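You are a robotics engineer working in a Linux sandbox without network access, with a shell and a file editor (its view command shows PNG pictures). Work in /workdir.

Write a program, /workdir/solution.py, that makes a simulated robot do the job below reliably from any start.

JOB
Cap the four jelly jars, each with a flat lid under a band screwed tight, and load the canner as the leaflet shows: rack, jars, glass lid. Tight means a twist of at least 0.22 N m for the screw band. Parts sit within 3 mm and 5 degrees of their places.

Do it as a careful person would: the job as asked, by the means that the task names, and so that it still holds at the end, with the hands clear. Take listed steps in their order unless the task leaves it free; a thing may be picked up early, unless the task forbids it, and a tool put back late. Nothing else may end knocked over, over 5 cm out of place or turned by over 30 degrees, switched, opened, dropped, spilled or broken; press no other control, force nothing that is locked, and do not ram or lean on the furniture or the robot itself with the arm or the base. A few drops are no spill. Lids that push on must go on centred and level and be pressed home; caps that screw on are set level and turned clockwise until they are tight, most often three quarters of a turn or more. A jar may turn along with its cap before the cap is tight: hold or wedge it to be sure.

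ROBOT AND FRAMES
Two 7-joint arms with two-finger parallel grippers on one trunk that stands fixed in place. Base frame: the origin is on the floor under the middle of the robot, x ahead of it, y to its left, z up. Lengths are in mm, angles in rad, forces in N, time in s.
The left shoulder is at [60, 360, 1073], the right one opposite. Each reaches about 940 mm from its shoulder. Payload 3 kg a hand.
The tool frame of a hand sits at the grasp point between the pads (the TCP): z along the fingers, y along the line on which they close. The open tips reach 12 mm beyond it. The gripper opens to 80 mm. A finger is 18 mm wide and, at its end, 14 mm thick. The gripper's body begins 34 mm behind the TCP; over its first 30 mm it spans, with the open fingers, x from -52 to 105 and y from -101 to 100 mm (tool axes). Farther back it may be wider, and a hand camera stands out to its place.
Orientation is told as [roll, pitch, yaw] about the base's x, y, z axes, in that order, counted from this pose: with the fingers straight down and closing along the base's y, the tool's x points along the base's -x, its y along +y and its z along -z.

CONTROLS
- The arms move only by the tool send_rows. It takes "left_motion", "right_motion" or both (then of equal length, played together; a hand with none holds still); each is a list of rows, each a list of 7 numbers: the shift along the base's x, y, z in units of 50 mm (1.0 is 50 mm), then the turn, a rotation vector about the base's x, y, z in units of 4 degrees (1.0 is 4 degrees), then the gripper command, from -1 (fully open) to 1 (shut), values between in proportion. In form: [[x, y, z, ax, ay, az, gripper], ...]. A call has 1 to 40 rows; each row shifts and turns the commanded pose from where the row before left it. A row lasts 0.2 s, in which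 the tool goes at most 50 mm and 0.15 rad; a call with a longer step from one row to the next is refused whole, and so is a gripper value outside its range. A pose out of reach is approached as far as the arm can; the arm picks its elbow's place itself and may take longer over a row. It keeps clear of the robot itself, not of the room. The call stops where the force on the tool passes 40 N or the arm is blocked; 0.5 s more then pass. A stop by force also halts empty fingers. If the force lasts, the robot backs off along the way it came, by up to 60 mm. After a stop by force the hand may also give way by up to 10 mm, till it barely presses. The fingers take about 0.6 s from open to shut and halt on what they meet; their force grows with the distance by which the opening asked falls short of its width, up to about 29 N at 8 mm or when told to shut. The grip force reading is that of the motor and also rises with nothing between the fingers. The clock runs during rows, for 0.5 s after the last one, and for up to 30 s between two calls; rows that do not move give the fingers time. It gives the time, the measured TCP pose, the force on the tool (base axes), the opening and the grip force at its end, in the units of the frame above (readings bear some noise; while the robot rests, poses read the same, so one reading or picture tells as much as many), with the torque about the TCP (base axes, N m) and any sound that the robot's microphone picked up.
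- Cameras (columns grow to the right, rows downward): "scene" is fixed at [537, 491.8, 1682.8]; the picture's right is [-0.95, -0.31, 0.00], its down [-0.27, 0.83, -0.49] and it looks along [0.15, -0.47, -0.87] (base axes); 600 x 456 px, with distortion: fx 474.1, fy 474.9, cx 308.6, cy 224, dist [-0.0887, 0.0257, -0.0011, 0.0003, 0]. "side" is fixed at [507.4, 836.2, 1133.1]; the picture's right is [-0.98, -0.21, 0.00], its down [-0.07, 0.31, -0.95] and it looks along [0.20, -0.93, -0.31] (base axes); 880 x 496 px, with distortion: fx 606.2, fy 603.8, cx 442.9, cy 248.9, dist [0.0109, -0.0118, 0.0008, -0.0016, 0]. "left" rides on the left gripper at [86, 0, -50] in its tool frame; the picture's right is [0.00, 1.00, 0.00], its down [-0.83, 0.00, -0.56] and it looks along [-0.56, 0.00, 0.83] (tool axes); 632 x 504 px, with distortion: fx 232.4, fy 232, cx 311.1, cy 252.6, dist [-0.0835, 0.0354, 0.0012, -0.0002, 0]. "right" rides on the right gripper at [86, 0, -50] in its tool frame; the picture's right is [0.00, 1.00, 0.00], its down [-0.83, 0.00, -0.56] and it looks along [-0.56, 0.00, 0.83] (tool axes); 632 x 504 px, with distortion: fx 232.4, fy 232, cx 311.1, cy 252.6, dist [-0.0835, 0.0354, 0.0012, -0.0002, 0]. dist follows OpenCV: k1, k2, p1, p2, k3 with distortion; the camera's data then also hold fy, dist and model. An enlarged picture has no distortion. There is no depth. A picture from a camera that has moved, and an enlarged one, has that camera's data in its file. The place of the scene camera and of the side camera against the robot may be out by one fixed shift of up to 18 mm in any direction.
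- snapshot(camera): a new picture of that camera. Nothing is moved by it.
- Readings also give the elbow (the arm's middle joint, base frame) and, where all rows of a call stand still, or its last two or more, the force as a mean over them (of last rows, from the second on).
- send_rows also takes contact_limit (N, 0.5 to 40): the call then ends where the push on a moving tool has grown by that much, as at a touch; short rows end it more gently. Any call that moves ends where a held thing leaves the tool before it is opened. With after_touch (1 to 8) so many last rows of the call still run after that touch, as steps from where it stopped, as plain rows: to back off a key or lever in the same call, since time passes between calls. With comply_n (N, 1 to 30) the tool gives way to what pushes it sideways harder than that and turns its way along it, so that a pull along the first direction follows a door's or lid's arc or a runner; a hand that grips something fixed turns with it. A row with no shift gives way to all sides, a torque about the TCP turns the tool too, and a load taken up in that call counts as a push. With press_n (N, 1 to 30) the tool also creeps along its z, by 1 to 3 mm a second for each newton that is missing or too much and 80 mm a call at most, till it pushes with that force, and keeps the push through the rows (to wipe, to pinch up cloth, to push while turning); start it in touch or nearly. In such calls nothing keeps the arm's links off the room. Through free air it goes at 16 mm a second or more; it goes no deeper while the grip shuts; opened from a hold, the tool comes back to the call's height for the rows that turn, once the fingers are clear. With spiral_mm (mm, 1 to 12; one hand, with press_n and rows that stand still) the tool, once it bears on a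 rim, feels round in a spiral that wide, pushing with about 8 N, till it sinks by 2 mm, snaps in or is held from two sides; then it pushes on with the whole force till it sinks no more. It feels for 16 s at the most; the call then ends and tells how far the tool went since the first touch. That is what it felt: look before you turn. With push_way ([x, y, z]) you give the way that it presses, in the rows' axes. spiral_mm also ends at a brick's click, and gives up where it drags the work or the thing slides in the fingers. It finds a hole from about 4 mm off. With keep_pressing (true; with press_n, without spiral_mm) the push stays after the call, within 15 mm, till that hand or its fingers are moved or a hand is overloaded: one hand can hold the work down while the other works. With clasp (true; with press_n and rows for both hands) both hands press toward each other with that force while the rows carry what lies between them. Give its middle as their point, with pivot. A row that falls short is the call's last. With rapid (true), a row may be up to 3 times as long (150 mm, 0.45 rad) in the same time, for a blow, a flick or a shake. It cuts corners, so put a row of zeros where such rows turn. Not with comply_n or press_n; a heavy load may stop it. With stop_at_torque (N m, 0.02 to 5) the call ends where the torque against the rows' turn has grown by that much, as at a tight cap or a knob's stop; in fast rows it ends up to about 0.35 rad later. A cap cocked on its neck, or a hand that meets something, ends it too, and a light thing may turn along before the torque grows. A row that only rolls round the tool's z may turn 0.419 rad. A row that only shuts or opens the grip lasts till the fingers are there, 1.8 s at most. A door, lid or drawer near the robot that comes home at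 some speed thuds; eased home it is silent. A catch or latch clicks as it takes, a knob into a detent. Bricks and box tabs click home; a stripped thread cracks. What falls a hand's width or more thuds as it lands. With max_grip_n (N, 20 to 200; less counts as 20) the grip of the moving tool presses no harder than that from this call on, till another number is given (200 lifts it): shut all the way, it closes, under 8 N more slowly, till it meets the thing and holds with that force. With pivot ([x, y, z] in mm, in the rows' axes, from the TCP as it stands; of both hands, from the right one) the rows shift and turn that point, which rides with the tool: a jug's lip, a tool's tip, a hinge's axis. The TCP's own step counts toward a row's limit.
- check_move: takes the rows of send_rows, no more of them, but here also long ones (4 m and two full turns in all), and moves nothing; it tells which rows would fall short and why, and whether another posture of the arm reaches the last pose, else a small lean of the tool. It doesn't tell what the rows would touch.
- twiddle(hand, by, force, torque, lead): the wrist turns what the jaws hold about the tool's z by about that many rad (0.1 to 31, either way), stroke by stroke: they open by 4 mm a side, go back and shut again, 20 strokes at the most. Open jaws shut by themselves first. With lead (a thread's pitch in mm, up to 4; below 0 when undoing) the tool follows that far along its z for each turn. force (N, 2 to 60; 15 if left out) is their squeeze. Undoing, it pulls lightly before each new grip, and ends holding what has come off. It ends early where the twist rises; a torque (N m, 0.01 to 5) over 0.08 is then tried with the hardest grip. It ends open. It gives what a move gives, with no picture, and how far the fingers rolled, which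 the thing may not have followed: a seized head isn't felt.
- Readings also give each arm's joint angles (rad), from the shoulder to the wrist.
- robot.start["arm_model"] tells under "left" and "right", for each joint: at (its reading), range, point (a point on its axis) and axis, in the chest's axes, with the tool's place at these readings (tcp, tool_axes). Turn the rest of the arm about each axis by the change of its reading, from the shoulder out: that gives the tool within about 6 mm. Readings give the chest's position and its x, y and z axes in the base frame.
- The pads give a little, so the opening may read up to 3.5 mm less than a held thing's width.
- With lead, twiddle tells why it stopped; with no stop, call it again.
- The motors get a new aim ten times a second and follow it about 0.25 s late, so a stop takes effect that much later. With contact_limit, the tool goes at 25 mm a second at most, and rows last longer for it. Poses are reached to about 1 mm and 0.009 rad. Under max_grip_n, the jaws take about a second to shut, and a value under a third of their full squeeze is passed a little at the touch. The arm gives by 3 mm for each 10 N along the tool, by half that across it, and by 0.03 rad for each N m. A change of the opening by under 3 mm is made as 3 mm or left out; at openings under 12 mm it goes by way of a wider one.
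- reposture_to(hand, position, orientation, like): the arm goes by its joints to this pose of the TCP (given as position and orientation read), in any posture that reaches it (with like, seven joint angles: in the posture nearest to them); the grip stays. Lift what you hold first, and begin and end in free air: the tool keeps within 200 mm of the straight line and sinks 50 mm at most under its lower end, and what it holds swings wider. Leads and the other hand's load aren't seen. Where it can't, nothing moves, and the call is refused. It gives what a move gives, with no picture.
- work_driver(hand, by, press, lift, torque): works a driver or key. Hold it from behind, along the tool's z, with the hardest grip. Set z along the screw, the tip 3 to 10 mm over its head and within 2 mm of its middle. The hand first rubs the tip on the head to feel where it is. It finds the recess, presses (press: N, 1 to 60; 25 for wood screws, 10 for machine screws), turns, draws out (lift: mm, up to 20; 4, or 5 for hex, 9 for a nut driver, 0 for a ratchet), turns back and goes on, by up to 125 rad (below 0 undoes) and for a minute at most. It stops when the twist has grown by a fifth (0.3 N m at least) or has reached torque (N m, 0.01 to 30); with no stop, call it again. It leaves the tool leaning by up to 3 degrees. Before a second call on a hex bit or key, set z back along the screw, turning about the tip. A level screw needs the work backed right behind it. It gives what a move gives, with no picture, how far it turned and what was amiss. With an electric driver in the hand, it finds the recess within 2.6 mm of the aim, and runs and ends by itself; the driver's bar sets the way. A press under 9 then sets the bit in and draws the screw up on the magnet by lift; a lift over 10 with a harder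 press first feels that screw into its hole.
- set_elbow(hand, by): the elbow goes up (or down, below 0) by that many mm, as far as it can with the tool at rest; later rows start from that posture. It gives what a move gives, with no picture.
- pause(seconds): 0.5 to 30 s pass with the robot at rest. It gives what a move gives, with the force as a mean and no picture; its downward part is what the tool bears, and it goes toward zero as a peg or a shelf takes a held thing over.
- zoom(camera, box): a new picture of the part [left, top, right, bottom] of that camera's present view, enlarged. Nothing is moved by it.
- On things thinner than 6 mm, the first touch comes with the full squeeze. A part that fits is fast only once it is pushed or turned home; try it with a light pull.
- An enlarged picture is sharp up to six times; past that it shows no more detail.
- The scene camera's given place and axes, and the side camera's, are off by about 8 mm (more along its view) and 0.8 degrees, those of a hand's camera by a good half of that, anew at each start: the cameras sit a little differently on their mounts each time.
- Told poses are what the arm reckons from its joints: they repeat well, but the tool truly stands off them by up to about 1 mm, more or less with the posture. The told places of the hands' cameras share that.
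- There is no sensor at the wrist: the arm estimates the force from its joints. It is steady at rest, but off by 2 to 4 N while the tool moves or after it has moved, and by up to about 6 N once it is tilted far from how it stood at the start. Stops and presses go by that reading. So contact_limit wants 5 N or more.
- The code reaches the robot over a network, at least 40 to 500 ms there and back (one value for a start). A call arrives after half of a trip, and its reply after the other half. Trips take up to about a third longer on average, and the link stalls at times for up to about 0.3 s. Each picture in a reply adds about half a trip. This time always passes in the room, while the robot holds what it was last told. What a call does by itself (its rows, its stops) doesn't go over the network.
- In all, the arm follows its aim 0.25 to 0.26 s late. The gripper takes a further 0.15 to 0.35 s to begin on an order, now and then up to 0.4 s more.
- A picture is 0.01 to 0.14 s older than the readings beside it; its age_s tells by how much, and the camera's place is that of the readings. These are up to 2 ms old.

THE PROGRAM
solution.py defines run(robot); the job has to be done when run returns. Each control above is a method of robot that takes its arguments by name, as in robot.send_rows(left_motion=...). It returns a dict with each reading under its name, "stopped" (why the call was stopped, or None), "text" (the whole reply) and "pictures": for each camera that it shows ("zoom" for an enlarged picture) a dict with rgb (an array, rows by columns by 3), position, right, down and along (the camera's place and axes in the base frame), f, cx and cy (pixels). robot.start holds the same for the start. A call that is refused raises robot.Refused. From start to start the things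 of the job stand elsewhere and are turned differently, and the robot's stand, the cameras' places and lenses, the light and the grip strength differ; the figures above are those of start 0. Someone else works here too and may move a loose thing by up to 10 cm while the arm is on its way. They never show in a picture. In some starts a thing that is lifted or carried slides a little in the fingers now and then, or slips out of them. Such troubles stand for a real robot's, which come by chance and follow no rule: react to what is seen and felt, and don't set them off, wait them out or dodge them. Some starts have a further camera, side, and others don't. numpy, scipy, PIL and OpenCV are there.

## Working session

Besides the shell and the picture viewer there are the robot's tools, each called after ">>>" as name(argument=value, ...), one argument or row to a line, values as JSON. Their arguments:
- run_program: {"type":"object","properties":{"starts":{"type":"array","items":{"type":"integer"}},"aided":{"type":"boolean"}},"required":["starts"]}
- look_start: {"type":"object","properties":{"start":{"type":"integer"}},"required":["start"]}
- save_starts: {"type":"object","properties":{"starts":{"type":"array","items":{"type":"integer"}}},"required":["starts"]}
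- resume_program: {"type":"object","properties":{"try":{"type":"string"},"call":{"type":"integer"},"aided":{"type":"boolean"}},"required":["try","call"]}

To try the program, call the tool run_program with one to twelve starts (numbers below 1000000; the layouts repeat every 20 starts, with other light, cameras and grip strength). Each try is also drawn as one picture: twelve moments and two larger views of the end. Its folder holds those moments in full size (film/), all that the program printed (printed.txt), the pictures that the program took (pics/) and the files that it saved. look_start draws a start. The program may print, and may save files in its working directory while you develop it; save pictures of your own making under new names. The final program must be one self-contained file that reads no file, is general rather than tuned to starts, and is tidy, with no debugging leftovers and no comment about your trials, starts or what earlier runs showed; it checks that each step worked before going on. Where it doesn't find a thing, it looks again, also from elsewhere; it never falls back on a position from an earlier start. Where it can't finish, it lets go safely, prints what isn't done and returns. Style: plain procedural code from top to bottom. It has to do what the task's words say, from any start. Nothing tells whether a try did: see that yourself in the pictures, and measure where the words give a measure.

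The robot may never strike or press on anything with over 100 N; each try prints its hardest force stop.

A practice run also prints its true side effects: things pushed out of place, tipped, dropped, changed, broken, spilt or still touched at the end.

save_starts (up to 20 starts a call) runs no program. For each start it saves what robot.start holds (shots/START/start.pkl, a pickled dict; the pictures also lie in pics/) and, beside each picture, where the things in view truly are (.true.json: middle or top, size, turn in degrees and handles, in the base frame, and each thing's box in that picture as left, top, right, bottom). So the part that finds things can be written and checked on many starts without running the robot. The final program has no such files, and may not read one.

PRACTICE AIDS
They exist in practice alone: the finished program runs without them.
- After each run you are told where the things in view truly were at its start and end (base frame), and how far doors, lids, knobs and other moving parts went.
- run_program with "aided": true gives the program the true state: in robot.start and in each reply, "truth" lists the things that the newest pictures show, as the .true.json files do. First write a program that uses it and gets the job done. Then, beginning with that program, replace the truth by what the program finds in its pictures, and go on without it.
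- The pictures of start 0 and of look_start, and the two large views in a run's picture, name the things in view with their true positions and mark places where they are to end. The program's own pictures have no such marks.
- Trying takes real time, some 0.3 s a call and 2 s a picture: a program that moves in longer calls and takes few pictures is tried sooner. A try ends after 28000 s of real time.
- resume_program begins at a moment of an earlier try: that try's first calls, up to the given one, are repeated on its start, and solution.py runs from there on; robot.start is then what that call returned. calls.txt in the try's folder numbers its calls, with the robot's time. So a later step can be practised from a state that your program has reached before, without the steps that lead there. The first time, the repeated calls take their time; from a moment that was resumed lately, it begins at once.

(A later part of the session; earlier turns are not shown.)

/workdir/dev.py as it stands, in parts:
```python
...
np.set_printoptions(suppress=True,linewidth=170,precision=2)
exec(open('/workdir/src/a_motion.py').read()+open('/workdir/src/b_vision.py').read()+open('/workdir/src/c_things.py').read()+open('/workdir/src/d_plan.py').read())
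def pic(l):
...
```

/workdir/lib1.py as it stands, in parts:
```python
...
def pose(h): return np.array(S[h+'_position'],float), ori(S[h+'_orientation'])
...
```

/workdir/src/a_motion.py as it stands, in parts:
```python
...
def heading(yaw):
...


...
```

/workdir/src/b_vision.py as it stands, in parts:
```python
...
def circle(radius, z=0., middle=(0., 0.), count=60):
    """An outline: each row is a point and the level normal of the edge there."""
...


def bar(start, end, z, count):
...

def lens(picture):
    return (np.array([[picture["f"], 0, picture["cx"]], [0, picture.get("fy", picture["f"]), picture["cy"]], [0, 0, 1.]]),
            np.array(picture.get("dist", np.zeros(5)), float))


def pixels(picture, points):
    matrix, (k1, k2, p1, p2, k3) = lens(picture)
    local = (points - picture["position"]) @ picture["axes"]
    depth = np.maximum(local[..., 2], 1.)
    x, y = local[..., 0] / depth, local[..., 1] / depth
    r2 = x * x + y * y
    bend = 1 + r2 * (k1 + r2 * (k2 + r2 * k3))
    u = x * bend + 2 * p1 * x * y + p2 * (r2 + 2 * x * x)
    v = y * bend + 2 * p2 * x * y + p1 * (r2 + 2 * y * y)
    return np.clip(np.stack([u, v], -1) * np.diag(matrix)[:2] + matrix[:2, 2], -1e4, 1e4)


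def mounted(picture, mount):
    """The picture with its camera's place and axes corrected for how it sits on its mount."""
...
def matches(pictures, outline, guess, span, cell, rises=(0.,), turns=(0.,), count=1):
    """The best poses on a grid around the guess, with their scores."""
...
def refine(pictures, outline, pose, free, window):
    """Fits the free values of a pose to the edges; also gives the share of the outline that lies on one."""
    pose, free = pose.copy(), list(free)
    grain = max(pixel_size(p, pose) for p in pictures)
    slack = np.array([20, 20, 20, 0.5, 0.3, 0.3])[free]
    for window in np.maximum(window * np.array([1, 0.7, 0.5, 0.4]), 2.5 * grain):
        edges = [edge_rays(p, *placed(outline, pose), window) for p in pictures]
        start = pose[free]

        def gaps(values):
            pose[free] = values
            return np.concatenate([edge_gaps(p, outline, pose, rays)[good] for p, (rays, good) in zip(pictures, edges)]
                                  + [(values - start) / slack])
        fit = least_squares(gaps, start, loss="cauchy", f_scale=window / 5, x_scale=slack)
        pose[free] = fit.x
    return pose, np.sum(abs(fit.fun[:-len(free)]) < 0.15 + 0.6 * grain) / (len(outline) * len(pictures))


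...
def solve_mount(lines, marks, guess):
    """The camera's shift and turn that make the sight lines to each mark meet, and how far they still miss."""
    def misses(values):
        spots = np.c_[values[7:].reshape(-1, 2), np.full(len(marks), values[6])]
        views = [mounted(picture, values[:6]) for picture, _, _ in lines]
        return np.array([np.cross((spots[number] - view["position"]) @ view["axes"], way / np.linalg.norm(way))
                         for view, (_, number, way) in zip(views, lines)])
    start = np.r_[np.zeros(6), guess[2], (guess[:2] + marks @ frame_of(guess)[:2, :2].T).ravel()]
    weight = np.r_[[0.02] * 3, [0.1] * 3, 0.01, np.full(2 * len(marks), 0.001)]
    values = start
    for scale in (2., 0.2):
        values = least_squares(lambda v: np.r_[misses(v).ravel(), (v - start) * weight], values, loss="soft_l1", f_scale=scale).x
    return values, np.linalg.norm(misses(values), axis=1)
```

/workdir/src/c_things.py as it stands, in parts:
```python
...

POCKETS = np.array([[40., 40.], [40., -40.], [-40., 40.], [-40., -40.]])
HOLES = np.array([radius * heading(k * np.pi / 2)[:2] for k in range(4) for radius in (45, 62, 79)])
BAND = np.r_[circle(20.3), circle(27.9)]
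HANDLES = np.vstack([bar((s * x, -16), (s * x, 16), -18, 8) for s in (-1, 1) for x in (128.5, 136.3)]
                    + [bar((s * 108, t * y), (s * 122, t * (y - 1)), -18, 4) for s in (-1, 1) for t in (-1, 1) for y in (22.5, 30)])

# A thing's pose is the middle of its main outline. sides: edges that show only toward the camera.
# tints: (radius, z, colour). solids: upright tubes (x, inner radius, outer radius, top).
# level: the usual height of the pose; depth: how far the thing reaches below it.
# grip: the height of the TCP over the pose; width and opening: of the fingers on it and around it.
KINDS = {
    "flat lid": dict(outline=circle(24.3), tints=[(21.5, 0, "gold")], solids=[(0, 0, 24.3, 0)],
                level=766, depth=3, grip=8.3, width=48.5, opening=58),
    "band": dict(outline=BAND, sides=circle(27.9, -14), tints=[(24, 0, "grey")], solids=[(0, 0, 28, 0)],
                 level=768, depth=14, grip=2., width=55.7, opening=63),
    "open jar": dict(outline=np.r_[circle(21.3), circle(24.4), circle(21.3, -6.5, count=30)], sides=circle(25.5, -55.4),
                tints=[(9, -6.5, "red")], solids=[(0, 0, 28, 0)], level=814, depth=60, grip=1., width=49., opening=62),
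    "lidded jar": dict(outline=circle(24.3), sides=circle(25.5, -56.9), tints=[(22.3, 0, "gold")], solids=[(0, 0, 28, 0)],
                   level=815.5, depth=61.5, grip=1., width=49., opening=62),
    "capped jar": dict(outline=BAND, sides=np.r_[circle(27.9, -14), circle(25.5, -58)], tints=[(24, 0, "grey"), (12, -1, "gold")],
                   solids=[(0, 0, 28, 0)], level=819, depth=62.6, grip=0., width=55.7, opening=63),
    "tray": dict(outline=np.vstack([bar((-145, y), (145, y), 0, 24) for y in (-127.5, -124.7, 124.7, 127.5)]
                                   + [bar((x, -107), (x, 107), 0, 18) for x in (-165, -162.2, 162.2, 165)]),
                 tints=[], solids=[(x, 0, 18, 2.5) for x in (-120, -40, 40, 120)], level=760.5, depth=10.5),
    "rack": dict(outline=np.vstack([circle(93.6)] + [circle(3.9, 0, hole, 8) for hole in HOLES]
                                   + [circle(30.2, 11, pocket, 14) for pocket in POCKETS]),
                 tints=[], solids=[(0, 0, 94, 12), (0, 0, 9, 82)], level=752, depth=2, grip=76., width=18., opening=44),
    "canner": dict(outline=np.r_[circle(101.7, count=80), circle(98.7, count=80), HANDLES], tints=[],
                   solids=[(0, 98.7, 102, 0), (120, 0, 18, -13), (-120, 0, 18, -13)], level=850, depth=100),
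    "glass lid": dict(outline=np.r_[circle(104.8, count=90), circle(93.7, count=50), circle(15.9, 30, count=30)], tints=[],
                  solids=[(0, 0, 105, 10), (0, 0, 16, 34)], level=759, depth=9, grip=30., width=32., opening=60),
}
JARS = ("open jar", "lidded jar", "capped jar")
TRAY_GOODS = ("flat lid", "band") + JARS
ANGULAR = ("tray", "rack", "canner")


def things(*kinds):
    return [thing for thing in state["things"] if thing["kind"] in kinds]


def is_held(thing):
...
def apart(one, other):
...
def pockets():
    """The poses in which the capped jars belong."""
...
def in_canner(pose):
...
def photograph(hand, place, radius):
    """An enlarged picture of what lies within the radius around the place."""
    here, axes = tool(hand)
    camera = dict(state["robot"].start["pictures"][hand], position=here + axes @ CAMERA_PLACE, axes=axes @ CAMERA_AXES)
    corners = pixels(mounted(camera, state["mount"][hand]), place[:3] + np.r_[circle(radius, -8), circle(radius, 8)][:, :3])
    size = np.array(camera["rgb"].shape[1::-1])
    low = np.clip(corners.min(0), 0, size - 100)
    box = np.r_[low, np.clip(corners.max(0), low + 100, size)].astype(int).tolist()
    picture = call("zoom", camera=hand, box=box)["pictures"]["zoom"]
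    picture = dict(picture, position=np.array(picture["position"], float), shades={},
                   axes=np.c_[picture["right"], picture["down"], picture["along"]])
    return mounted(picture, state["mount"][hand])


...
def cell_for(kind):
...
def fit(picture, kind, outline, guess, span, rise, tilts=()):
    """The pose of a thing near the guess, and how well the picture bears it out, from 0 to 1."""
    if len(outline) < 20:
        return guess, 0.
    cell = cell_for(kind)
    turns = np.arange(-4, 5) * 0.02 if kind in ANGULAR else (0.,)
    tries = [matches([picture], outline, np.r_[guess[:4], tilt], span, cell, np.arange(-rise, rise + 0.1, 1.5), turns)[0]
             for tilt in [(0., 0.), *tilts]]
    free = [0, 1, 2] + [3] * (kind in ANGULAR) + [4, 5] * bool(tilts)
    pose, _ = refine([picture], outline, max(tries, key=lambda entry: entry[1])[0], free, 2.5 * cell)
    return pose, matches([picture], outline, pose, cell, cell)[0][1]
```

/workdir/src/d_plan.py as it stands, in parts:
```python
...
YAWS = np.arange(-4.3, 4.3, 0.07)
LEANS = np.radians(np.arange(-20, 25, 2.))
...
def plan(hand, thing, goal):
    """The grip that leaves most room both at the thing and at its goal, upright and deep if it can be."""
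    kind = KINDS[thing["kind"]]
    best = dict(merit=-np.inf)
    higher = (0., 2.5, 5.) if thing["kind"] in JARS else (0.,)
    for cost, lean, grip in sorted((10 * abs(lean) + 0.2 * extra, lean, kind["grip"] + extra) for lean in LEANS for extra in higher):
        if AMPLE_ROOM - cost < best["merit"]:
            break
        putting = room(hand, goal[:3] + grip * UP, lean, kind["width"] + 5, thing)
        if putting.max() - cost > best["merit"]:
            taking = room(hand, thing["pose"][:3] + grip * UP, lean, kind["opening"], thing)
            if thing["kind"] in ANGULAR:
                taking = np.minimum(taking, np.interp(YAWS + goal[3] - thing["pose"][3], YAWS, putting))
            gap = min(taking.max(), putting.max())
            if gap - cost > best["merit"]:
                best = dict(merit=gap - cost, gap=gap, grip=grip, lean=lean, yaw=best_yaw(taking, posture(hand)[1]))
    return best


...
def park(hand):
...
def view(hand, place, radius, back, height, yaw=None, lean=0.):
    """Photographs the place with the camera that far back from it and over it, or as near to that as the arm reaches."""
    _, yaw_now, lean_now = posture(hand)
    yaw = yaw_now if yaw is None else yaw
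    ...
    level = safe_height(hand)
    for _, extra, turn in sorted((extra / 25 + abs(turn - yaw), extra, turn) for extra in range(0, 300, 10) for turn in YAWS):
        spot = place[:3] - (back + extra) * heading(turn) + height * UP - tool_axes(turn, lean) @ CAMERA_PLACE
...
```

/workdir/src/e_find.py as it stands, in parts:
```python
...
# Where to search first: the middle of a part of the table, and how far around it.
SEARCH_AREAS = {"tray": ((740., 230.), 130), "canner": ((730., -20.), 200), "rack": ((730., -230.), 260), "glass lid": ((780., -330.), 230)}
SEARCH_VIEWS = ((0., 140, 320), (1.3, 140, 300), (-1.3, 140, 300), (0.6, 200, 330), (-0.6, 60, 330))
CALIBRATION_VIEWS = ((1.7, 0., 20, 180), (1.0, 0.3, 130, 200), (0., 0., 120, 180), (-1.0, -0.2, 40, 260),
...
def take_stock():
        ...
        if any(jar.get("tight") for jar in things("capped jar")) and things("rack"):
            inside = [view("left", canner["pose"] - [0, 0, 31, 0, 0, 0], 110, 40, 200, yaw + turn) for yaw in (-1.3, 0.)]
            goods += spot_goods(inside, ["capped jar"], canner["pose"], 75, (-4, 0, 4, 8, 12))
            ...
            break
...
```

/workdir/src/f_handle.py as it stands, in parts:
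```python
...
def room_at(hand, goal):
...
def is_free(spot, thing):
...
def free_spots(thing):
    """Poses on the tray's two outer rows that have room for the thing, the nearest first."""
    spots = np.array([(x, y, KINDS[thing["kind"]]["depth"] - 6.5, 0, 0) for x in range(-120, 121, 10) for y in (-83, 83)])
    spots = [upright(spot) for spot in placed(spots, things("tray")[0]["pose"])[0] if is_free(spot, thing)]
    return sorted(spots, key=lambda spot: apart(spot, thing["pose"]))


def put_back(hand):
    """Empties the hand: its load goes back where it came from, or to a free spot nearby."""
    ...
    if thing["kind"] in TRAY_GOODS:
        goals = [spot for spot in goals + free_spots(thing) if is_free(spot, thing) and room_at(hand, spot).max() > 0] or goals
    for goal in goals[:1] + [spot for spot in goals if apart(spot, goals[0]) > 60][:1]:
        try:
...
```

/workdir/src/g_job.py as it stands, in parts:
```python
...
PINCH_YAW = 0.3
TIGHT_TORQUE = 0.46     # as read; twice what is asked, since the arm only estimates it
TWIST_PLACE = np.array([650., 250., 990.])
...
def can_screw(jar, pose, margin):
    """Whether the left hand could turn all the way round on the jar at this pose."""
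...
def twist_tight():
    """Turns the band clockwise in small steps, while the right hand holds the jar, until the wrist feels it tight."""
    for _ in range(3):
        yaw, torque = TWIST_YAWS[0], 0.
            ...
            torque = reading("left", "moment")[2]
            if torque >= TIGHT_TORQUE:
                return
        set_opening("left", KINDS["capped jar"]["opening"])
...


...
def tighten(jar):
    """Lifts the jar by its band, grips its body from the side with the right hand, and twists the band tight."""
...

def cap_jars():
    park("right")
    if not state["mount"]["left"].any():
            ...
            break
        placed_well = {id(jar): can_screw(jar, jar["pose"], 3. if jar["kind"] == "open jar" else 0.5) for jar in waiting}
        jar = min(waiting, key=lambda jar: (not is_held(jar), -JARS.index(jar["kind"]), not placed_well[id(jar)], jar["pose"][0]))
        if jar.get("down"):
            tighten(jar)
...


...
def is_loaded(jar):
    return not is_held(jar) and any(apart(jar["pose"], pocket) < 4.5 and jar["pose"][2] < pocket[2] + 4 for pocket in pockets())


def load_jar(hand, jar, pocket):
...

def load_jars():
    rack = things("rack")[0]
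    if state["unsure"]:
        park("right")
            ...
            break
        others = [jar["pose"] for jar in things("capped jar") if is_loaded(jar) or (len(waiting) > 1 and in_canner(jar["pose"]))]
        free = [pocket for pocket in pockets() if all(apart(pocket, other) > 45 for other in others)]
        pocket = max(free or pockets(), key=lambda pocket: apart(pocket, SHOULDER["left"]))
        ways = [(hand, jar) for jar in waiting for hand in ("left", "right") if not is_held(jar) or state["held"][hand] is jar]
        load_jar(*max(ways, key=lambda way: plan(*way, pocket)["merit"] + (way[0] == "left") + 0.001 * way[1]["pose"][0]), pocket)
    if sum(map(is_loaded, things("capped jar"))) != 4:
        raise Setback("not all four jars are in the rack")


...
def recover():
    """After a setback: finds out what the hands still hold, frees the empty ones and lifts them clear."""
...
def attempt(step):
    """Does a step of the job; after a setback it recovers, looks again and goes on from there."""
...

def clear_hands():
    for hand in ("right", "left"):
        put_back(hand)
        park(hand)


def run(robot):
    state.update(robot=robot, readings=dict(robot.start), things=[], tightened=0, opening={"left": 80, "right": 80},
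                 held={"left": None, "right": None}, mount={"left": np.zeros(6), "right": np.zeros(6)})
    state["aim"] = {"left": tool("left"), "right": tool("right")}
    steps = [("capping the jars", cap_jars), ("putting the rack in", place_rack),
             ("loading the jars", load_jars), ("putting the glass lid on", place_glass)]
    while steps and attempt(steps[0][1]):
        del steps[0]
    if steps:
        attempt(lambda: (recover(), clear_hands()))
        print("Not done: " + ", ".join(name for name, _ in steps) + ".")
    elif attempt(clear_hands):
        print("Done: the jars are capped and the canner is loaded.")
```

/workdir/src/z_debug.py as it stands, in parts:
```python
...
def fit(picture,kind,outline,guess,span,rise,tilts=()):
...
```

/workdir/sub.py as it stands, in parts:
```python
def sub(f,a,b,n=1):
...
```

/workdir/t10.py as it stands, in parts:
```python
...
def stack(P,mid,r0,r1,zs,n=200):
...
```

```bash
cd /workdir && python3 - <<'E'
from sub import sub
b='b_vision.py'
sub(b,'''    return (np.array([[picture["f"], 0, picture["cx"]], [0, picture.get("fy", picture["f"]), picture["cy"]], [0, 0, 1.]]),
            np.array(picture.get("dist", np.zeros(5)), float))


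def pixels(picture, points):
    matrix, (k1, k2, p1, p2, k3) = lens(picture)
''','''XXX
def pixels(picture, points):
    """Where points of the room show in the picture."""
    focal = np.array([picture["f"], picture.get("fy", picture["f"])])
    k1, k2, p1, p2, k3 = picture.get("dist", np.zeros(5))
''')
sub(b,'def lens(picture):\nXXX\n','')
sub(b,'np.stack([u, v], -1) * np.diag(matrix)[:2] + matrix[:2, 2]','np.stack([u, v], -1) * focal + [picture["cx"], picture["cy"]]')
sub(b,'''        values = least_squares(lambda v: np.r_[misses(v).ravel(), (v - start) * weight], values, loss="soft_l1", f_scale=scale).x''',
'''        values = least_squares(lambda v: np.r_[misses(v).ravel(), (v - start) * weight], values,
                               loss="soft_l1", f_scale=scale).x''')
c='c_things.py'
s=open('src/'+c).read()
i=s.index('POCKETS = '); j=s.index('JARS = (')
s=s[:i]+'''POCKETS = np.array([[40., 40.], [40., -40.], [-40., 40.], [-40., -40.]])
HOLES = np.array([radius * heading(k * np.pi / 2)[:2] for k in range(4) for radius in (45, 62, 79)])
BAND = np.r_[circle(20.3), circle(27.9)]
TRAY = np.vstack([bar((-145, y), (145, y), 0, 24) for y in (-127.5, -124.7, 124.7, 127.5)]
                 + [bar((x, -107), (x, 107), 0, 18) for x in (-165, -162.2, 162.2, 165)])
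RACK = np.vstack([circle(93.6)] + [circle(3.9, 0, hole, 8) for hole in HOLES]
                 + [circle(30.2, 11, pocket, 14) for pocket in POCKETS])
HANDLES = np.vstack([bar((s * x, -16), (s * x, 16), -18, 8) for s in (-1, 1) for x in (128.5, 136.3)]
                    + [bar((s * 108, t * y), (s * 122, t * (y - 1)), -18, 4)
                       for s in (-1, 1) for t in (-1, 1) for y in (22.5, 30)])

# A thing's pose is the middle of its main outline. sides: edges that show only toward the camera.
# tints: (radius, z, colour). solids: upright tubes (x, inner radius, outer radius, top).
# level: the height of the pose on the table or tray; depth: how far the thing reaches below it.
# grip: the height of the TCP over the pose; width and opening: of the fingers on it and around it.
KINDS = {
    "flat lid": dict(
        outline=circle(24.3), tints=[(21.5, 0, "gold")], solids=[(0, 0, 24.3, 0)],
        level=766, depth=3, grip=8.3, width=48.5, opening=58),
    "band": dict(
        outline=BAND, sides=circle(27.9, -14), tints=[(24, 0, "grey")], solids=[(0, 0, 28, 0)],
        level=768, depth=14, grip=2., width=55.7, opening=63),
    "open jar": dict(
        outline=np.r_[circle(21.3), circle(24.4), circle(21.3, -6.5, count=30)], sides=circle(25.5, -55.4),
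        tints=[(9, -6.5, "red")], solids=[(0, 0, 28, 0)],
        level=814, depth=60, grip=1., width=49., opening=62),
    "lidded jar": dict(
        outline=circle(24.3), sides=circle(25.5, -56.9), tints=[(22.3, 0, "gold")], solids=[(0, 0, 28, 0)],
        level=815.5, depth=61.5, grip=1., width=49., opening=62),
    "capped jar": dict(
        outline=BAND, sides=np.r_[circle(27.9, -14), circle(25.5, -58)],
        tints=[(24, 0, "grey"), (12, -1, "gold")], solids=[(0, 0, 28, 0)],
        level=819, depth=62.6, grip=0., width=55.7, opening=63),
    "tray": dict(
        outline=TRAY, tints=[], solids=[(x, 0, 18, 2.5) for x in (-120, -40, 40, 120)],
        level=760.5, depth=10.5),
    "rack": dict(
        outline=RACK, tints=[], solids=[(0, 0, 94, 12), (0, 0, 9, 82)],
        level=752, depth=2, grip=76., width=18., opening=44),
    "canner": dict(
        outline=np.r_[circle(101.7, count=80), circle(98.7, count=80), HANDLES],
        tints=[], solids=[(0, 98.7, 102, 0), (120, 0, 18, -13), (-120, 0, 18, -13)],
        level=850, depth=100),
    "glass lid": dict(
        outline=np.r_[circle(104.8, count=90), circle(93.7, count=50), circle(15.9, 30, count=30)],
        tints=[], solids=[(0, 0, 105, 10), (0, 0, 16, 34)],
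        level=759, depth=9, grip=30., width=32., opening=60),
}
'''+s[j:]
open('src/'+c,'w').write(s)
sub(c,'''    corners = pixels(mounted(camera, state["mount"][hand]), place[:3] + np.r_[circle(radius, -8), circle(radius, 8)][:, :3])''',
'''    around = place[:3] + np.r_[circle(radius, -8), circle(radius, 8)][:, :3]
    corners = pixels(mounted(camera, state["mount"][hand]), around)''')
sub(c,'''    cell = cell_for(kind)
    turns = np.arange(-4, 5) * 0.02 if kind in ANGULAR else (0.,)
    tries = [matches([picture], outline, np.r_[guess[:4], tilt], span, cell, np.arange(-rise, rise + 0.1, 1.5), turns)[0]
''','''    cell, rises = cell_for(kind), np.arange(-rise, rise + 0.1, 1.5)
    turns = np.arange(-4, 5) * 0.02 if kind in ANGULAR else (0.,)
    tries = [matches([picture], outline, np.r_[guess[:4], tilt], span, cell, rises, turns)[0]
''')
d='d_plan.py'
sub(d,'''    for cost, lean, grip in sorted((10 * abs(lean) + 0.2 * extra, lean, kind["grip"] + extra) for lean in LEANS for extra in higher):''',
'''    grips = [(10 * abs(lean) + 0.2 * extra, lean, kind["grip"] + extra) for lean in LEANS for extra in higher]
    for cost, lean, grip in sorted(grips):''')
sub(d,'''Photographs the place with the camera that far back from it and over it, or as near to that as the arm reaches.''','''Photographs the place from that far back and that high, or from as near to that as the arm reaches.''')
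sub(d,'''    for _, extra, turn in sorted((extra / 25 + abs(turn - yaw), extra, turn) for extra in range(0, 300, 10) for turn in YAWS):''',
'''    viewpoints = [(extra / 25 + abs(turn - yaw), extra, turn) for extra in range(0, 300, 10) for turn in YAWS]
    for _, extra, turn in sorted(viewpoints):''')
e='e_find.py'
sub(e,''' "canner": ((730., -20.), 200), "rack"''',''' "canner": ((730., -20.), 200),
                "rack"''')
sub(e,'''            inside = [view("left", canner["pose"] - [0, 0, 31, 0, 0, 0], 110, 40, 200, yaw + turn) for yaw in (-1.3, 0.)]''',
'''            inside = [view("left", canner["pose"][:3] - 31 * UP, 110, 40, 200, yaw + turn) for yaw in (-1.3, 0.)]''')
f='f_handle.py'
sub(f,'''    spots = np.array([(x, y, KINDS[thing["kind"]]["depth"] - 6.5, 0, 0) for x in range(-120, 121, 10) for y in (-83, 83)])
''','''    height = KINDS[thing["kind"]]["depth"] - 6.5
    spots = np.array([(x, y, height, 0, 0) for x in range(-120, 121, 10) for y in (-83, 83)])
''')
sub(f,'''        goals = [spot for spot in goals + free_spots(thing) if is_free(spot, thing) and room_at(hand, spot).max() > 0] or goals
''','''        spots = [spot for spot in [home] + free_spots(thing) if is_free(spot, thing)]
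        goals = [spot for spot in spots if room_at(hand, spot).max() > 0] or goals
''')
g='g_job.py'
sub(g,'''TIGHT_TORQUE = 0.46     # as read; twice what is asked, since the arm only estimates it''','''TIGHT_TORQUE = 0.44     # twice what is asked, since the arm only estimates it''')
sub(g,'''    """Turns the band clockwise in small steps, while the right hand holds the jar, until the wrist feels it tight."""
    for _ in range(3):''','''    """Turns the band clockwise in small steps until the wrist has felt it tight three times."""
    felt = 0
    for _ in range(3):''')
sub(g,'''            if torque >= TIGHT_TORQUE:
                return''','''            felt += torque >= TIGHT_TORQUE
            if felt == 3:
                return''')
sub(g,'''def cap_jars():
''','''def is_well_placed(jar):
    return can_screw(jar, jar["pose"], 3. if jar["kind"] == "open jar" else 0.5)


def cap_jars():
    """Takes the jars through their stages one at a time, the one that is farthest along first."""
''')
sub(g,'''        placed_well = {id(jar): can_screw(jar, jar["pose"], 3. if jar["kind"] == "open jar" else 0.5) for jar in waiting}
        jar = min(waiting, key=lambda jar: (not is_held(jar), -JARS.index(jar["kind"]), not placed_well[id(jar)], jar["pose"][0]))
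''','''        jar = max(waiting, key=lambda jar: (is_held(jar), JARS.index(jar["kind"]), is_well_placed(jar), -jar["pose"][0]))
''')
sub(g,'not placed_well[id(jar)]','not is_well_placed(jar)')
sub(g,'''    return not is_held(jar) and any(apart(jar["pose"], pocket) < 4.5 and jar["pose"][2] < pocket[2] + 4 for pocket in pockets())
''','''    pose = jar["pose"]
    return not is_held(jar) and any(apart(pose, pocket) < 4.5 and pose[2] < pocket[2] + 4 for pocket in pockets())
''')
sub(g,'''        others = [jar["pose"] for jar in things("capped jar") if is_loaded(jar) or (len(waiting) > 1 and in_canner(jar["pose"]))]
''','''        others = [jar["pose"] for jar in things("capped jar")
                  if is_loaded(jar) or (len(waiting) > 1 and in_canner(jar["pose"]))]
''')
sub(g,'''        ways = [(hand, jar) for jar in waiting for hand in ("left", "right") if not is_held(jar) or state["held"][hand] is jar]
        load_jar(*max(ways, key=lambda way: plan(*way, pocket)["merit"] + (way[0] == "left") + 0.001 * way[1]["pose"][0]), pocket)
''','''        ways = [(plan(hand, jar, pocket)["merit"] + (hand == "left") + 0.001 * jar["pose"][0], hand, jar)
                for jar in waiting for hand in ("left", "right") if not is_held(jar) or state["held"][hand] is jar]
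        _, hand, jar = max(ways, key=lambda way: way[0])
        load_jar(hand, jar, pocket)
''')
sub(g,'''def load_jars():
''','''def load_jars():
    """Fills the rack's pockets, the farthest first, each with the hand and the jar that suit it best."""
''')
sub(g,'''def clear_hands():
    for hand in ("right", "left"):
        put_back(hand)
        park(hand)
''','''def clear_hands():
    for hand in ("right", "left"):
        put_back(hand)
        park(hand)


def give_up():
    recover()
    clear_hands()
''')
sub(g,'''    steps = [("capping the jars", cap_jars), ("putting the rack in", place_rack),
             ("loading the jars", load_jars), ("putting the glass lid on", place_glass)]
''','''    steps = [("capping the jars", cap_jars), ("putting the rack in", place_rack), ("loading the jars", load_jars),
             ("putting the glass lid on", place_glass), ("clearing the hands", clear_hands)]
''')
sub(g,'''        attempt(lambda: (recover(), clear_hands()))
''','''        attempt(give_up)
''')
sub(g,'''    elif attempt(clear_hands):
''','''    else:
''')
E
./build.sh final; awk 'length>120{print FILENAME": "FNR": "$0}' src/[a-g]_*.py | cut -c5-; python3 - <<'E'
import ast,re
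src=open('/workdir/solution.py').read()
t=ast.parse(src)
names=[n.name for n in t.body if isinstance(n,(ast.FunctionDef,ast.ClassDef))]+[x.id for n in t.body if isinstance(n,ast.Assign) for tg in n.targets for x in ast.walk(tg) if isinstance(x,ast.Name)]
used=[n.id for n in ast.walk(t) if isinstance(n,ast.Name) and isinstance(n.ctx,ast.Load)]
print('unused',[n for n in names if n not in used])
import builtins
for fn in t.body:
    if isinstance(fn,ast.FunctionDef):
        st={n.id for n in ast.walk(fn) if isinstance(n,ast.Name) and isinstance(n.ctx,ast.Store)}|{a.arg for n in ast.walk(fn) if isinstance(n,ast.arguments) for a in n.args+n.kwonlyargs+[x for x in (n.vararg,n.kwarg) if x]}|{n.name for n in ast.walk(fn) if isinstance(n,(ast.FunctionDef,ast.ExceptHandler)) and n is not fn}
        ld={n.id for n in ast.walk(fn) if isinstance(n,ast.Name) and isinstance(n.ctx,ast.Load)}
        u=st-ld-{'_',None}; m=ld-st-set(names)-set(dir(builtins))-{'np','cv2','least_squares','Rotation'}
        sh=st&set(names)
        if u or m or sh: print(fn.name,'unused',u,'missing',m,'shadows',sh)
E
```

```text
1202 solution.py
g_job.py: 167:         jar = max(waiting, key=lambda jar: (is_held(jar), JARS.index(jar["kind"]), is_well_placed(jar), -jar["pose"][0]))
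unused ['run']
score_maps unused {'total'} missing set() shadows set()
refine unused set() missing set() shadows {'fit'}
solve_mount unused set() missing set() shadows {'view'}
```

```bash
cd /workdir && python3 - <<'E'
from sub import sub
g='g_job.py'
sub(g,'''        jar = max(waiting, key=lambda jar: (is_held(jar), JARS.index(jar["kind"]), is_well_placed(jar), -jar["pose"][0]))
''','''        jar = max(waiting, key=urgency)
''')
sub(g,'''def cap_jars():
    """Takes the jars through their stages one at a time, the one that is farthest along first."""
''','''def urgency(jar):
    """Orders the jars: the one in the hand first, then the one farthest along, then the handiest."""
    return is_held(jar), JARS.index(jar["kind"]), is_well_placed(jar), -jar["pose"][0]


def cap_jars():
    """Takes the jars through their stages, one at a time: lid, band, run down, tighten."""
''')
b='b_vision.py'
sub(b,'''        fit = least_squares(gaps, start, loss="cauchy", f_scale=window / 5, x_scale=slack)
        pose[free] = fit.x
    return pose, np.sum(abs(fit.fun[:-len(free)]) < 0.15 + 0.6 * grain) / (len(outline) * len(pictures))''',
'''        result = least_squares(gaps, start, loss="cauchy", f_scale=window / 5, x_scale=slack)
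        pose[free] = result.x
    return pose, np.sum(abs(result.fun[:-len(free)]) < 0.15 + 0.6 * grain) / (len(outline) * len(pictures))''')
sub(b,'''        views = [mounted(picture, values[:6]) for picture, _, _ in lines]
        return np.array([np.cross((spots[number] - view["position"]) @ view["axes"], way / np.linalg.norm(way))
                         for view, (_, number, way) in zip(views, lines)])''',
'''        cameras = [mounted(picture, values[:6]) for picture, _, _ in lines]
        return np.array([np.cross((spots[number] - camera["position"]) @ camera["axes"], way / np.linalg.norm(way))
                         for camera, (_, number, way) in zip(cameras, lines)])''')
E
./build.sh final; awk 'length>120' solution.py; grep -n "def pixels" -B3 -A14 solution.py
```

```text
1207 solution.py
145-    return pose[:3] + outline[:, :3] @ axes.T, outline[:, 3:] @ axes[:, :2].T
146-
147-
148:def pixels(picture, points):
149-    """Where points of the room show in the picture."""
150-    focal = np.array([picture["f"], picture.get("fy", picture["f"])])
151-    k1, k2, p1, p2, k3 = picture.get("dist", np.zeros(5))
152-    local = (points - picture["position"]) @ picture["axes"]
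153-    depth = np.maximum(local[..., 2], 1.)
154-    x, y = local[..., 0] / depth, local[..., 1] / depth
155-    r2 = x * x + y * y
156-    bend = 1 + r2 * (k1 + r2 * (k2 + r2 * k3))
157-    u = x * bend + 2 * p1 * x * y + p2 * (r2 + 2 * x * x)
158-    v = y * bend + 2 * p2 * x * y + p1 * (r2 + 2 * y * y)
159-    return np.clip(np.stack([u, v], -1) * focal + [picture["cx"], picture["cy"]], -1e4, 1e4)
160-
161-
162-def mounted(picture, mount):
```

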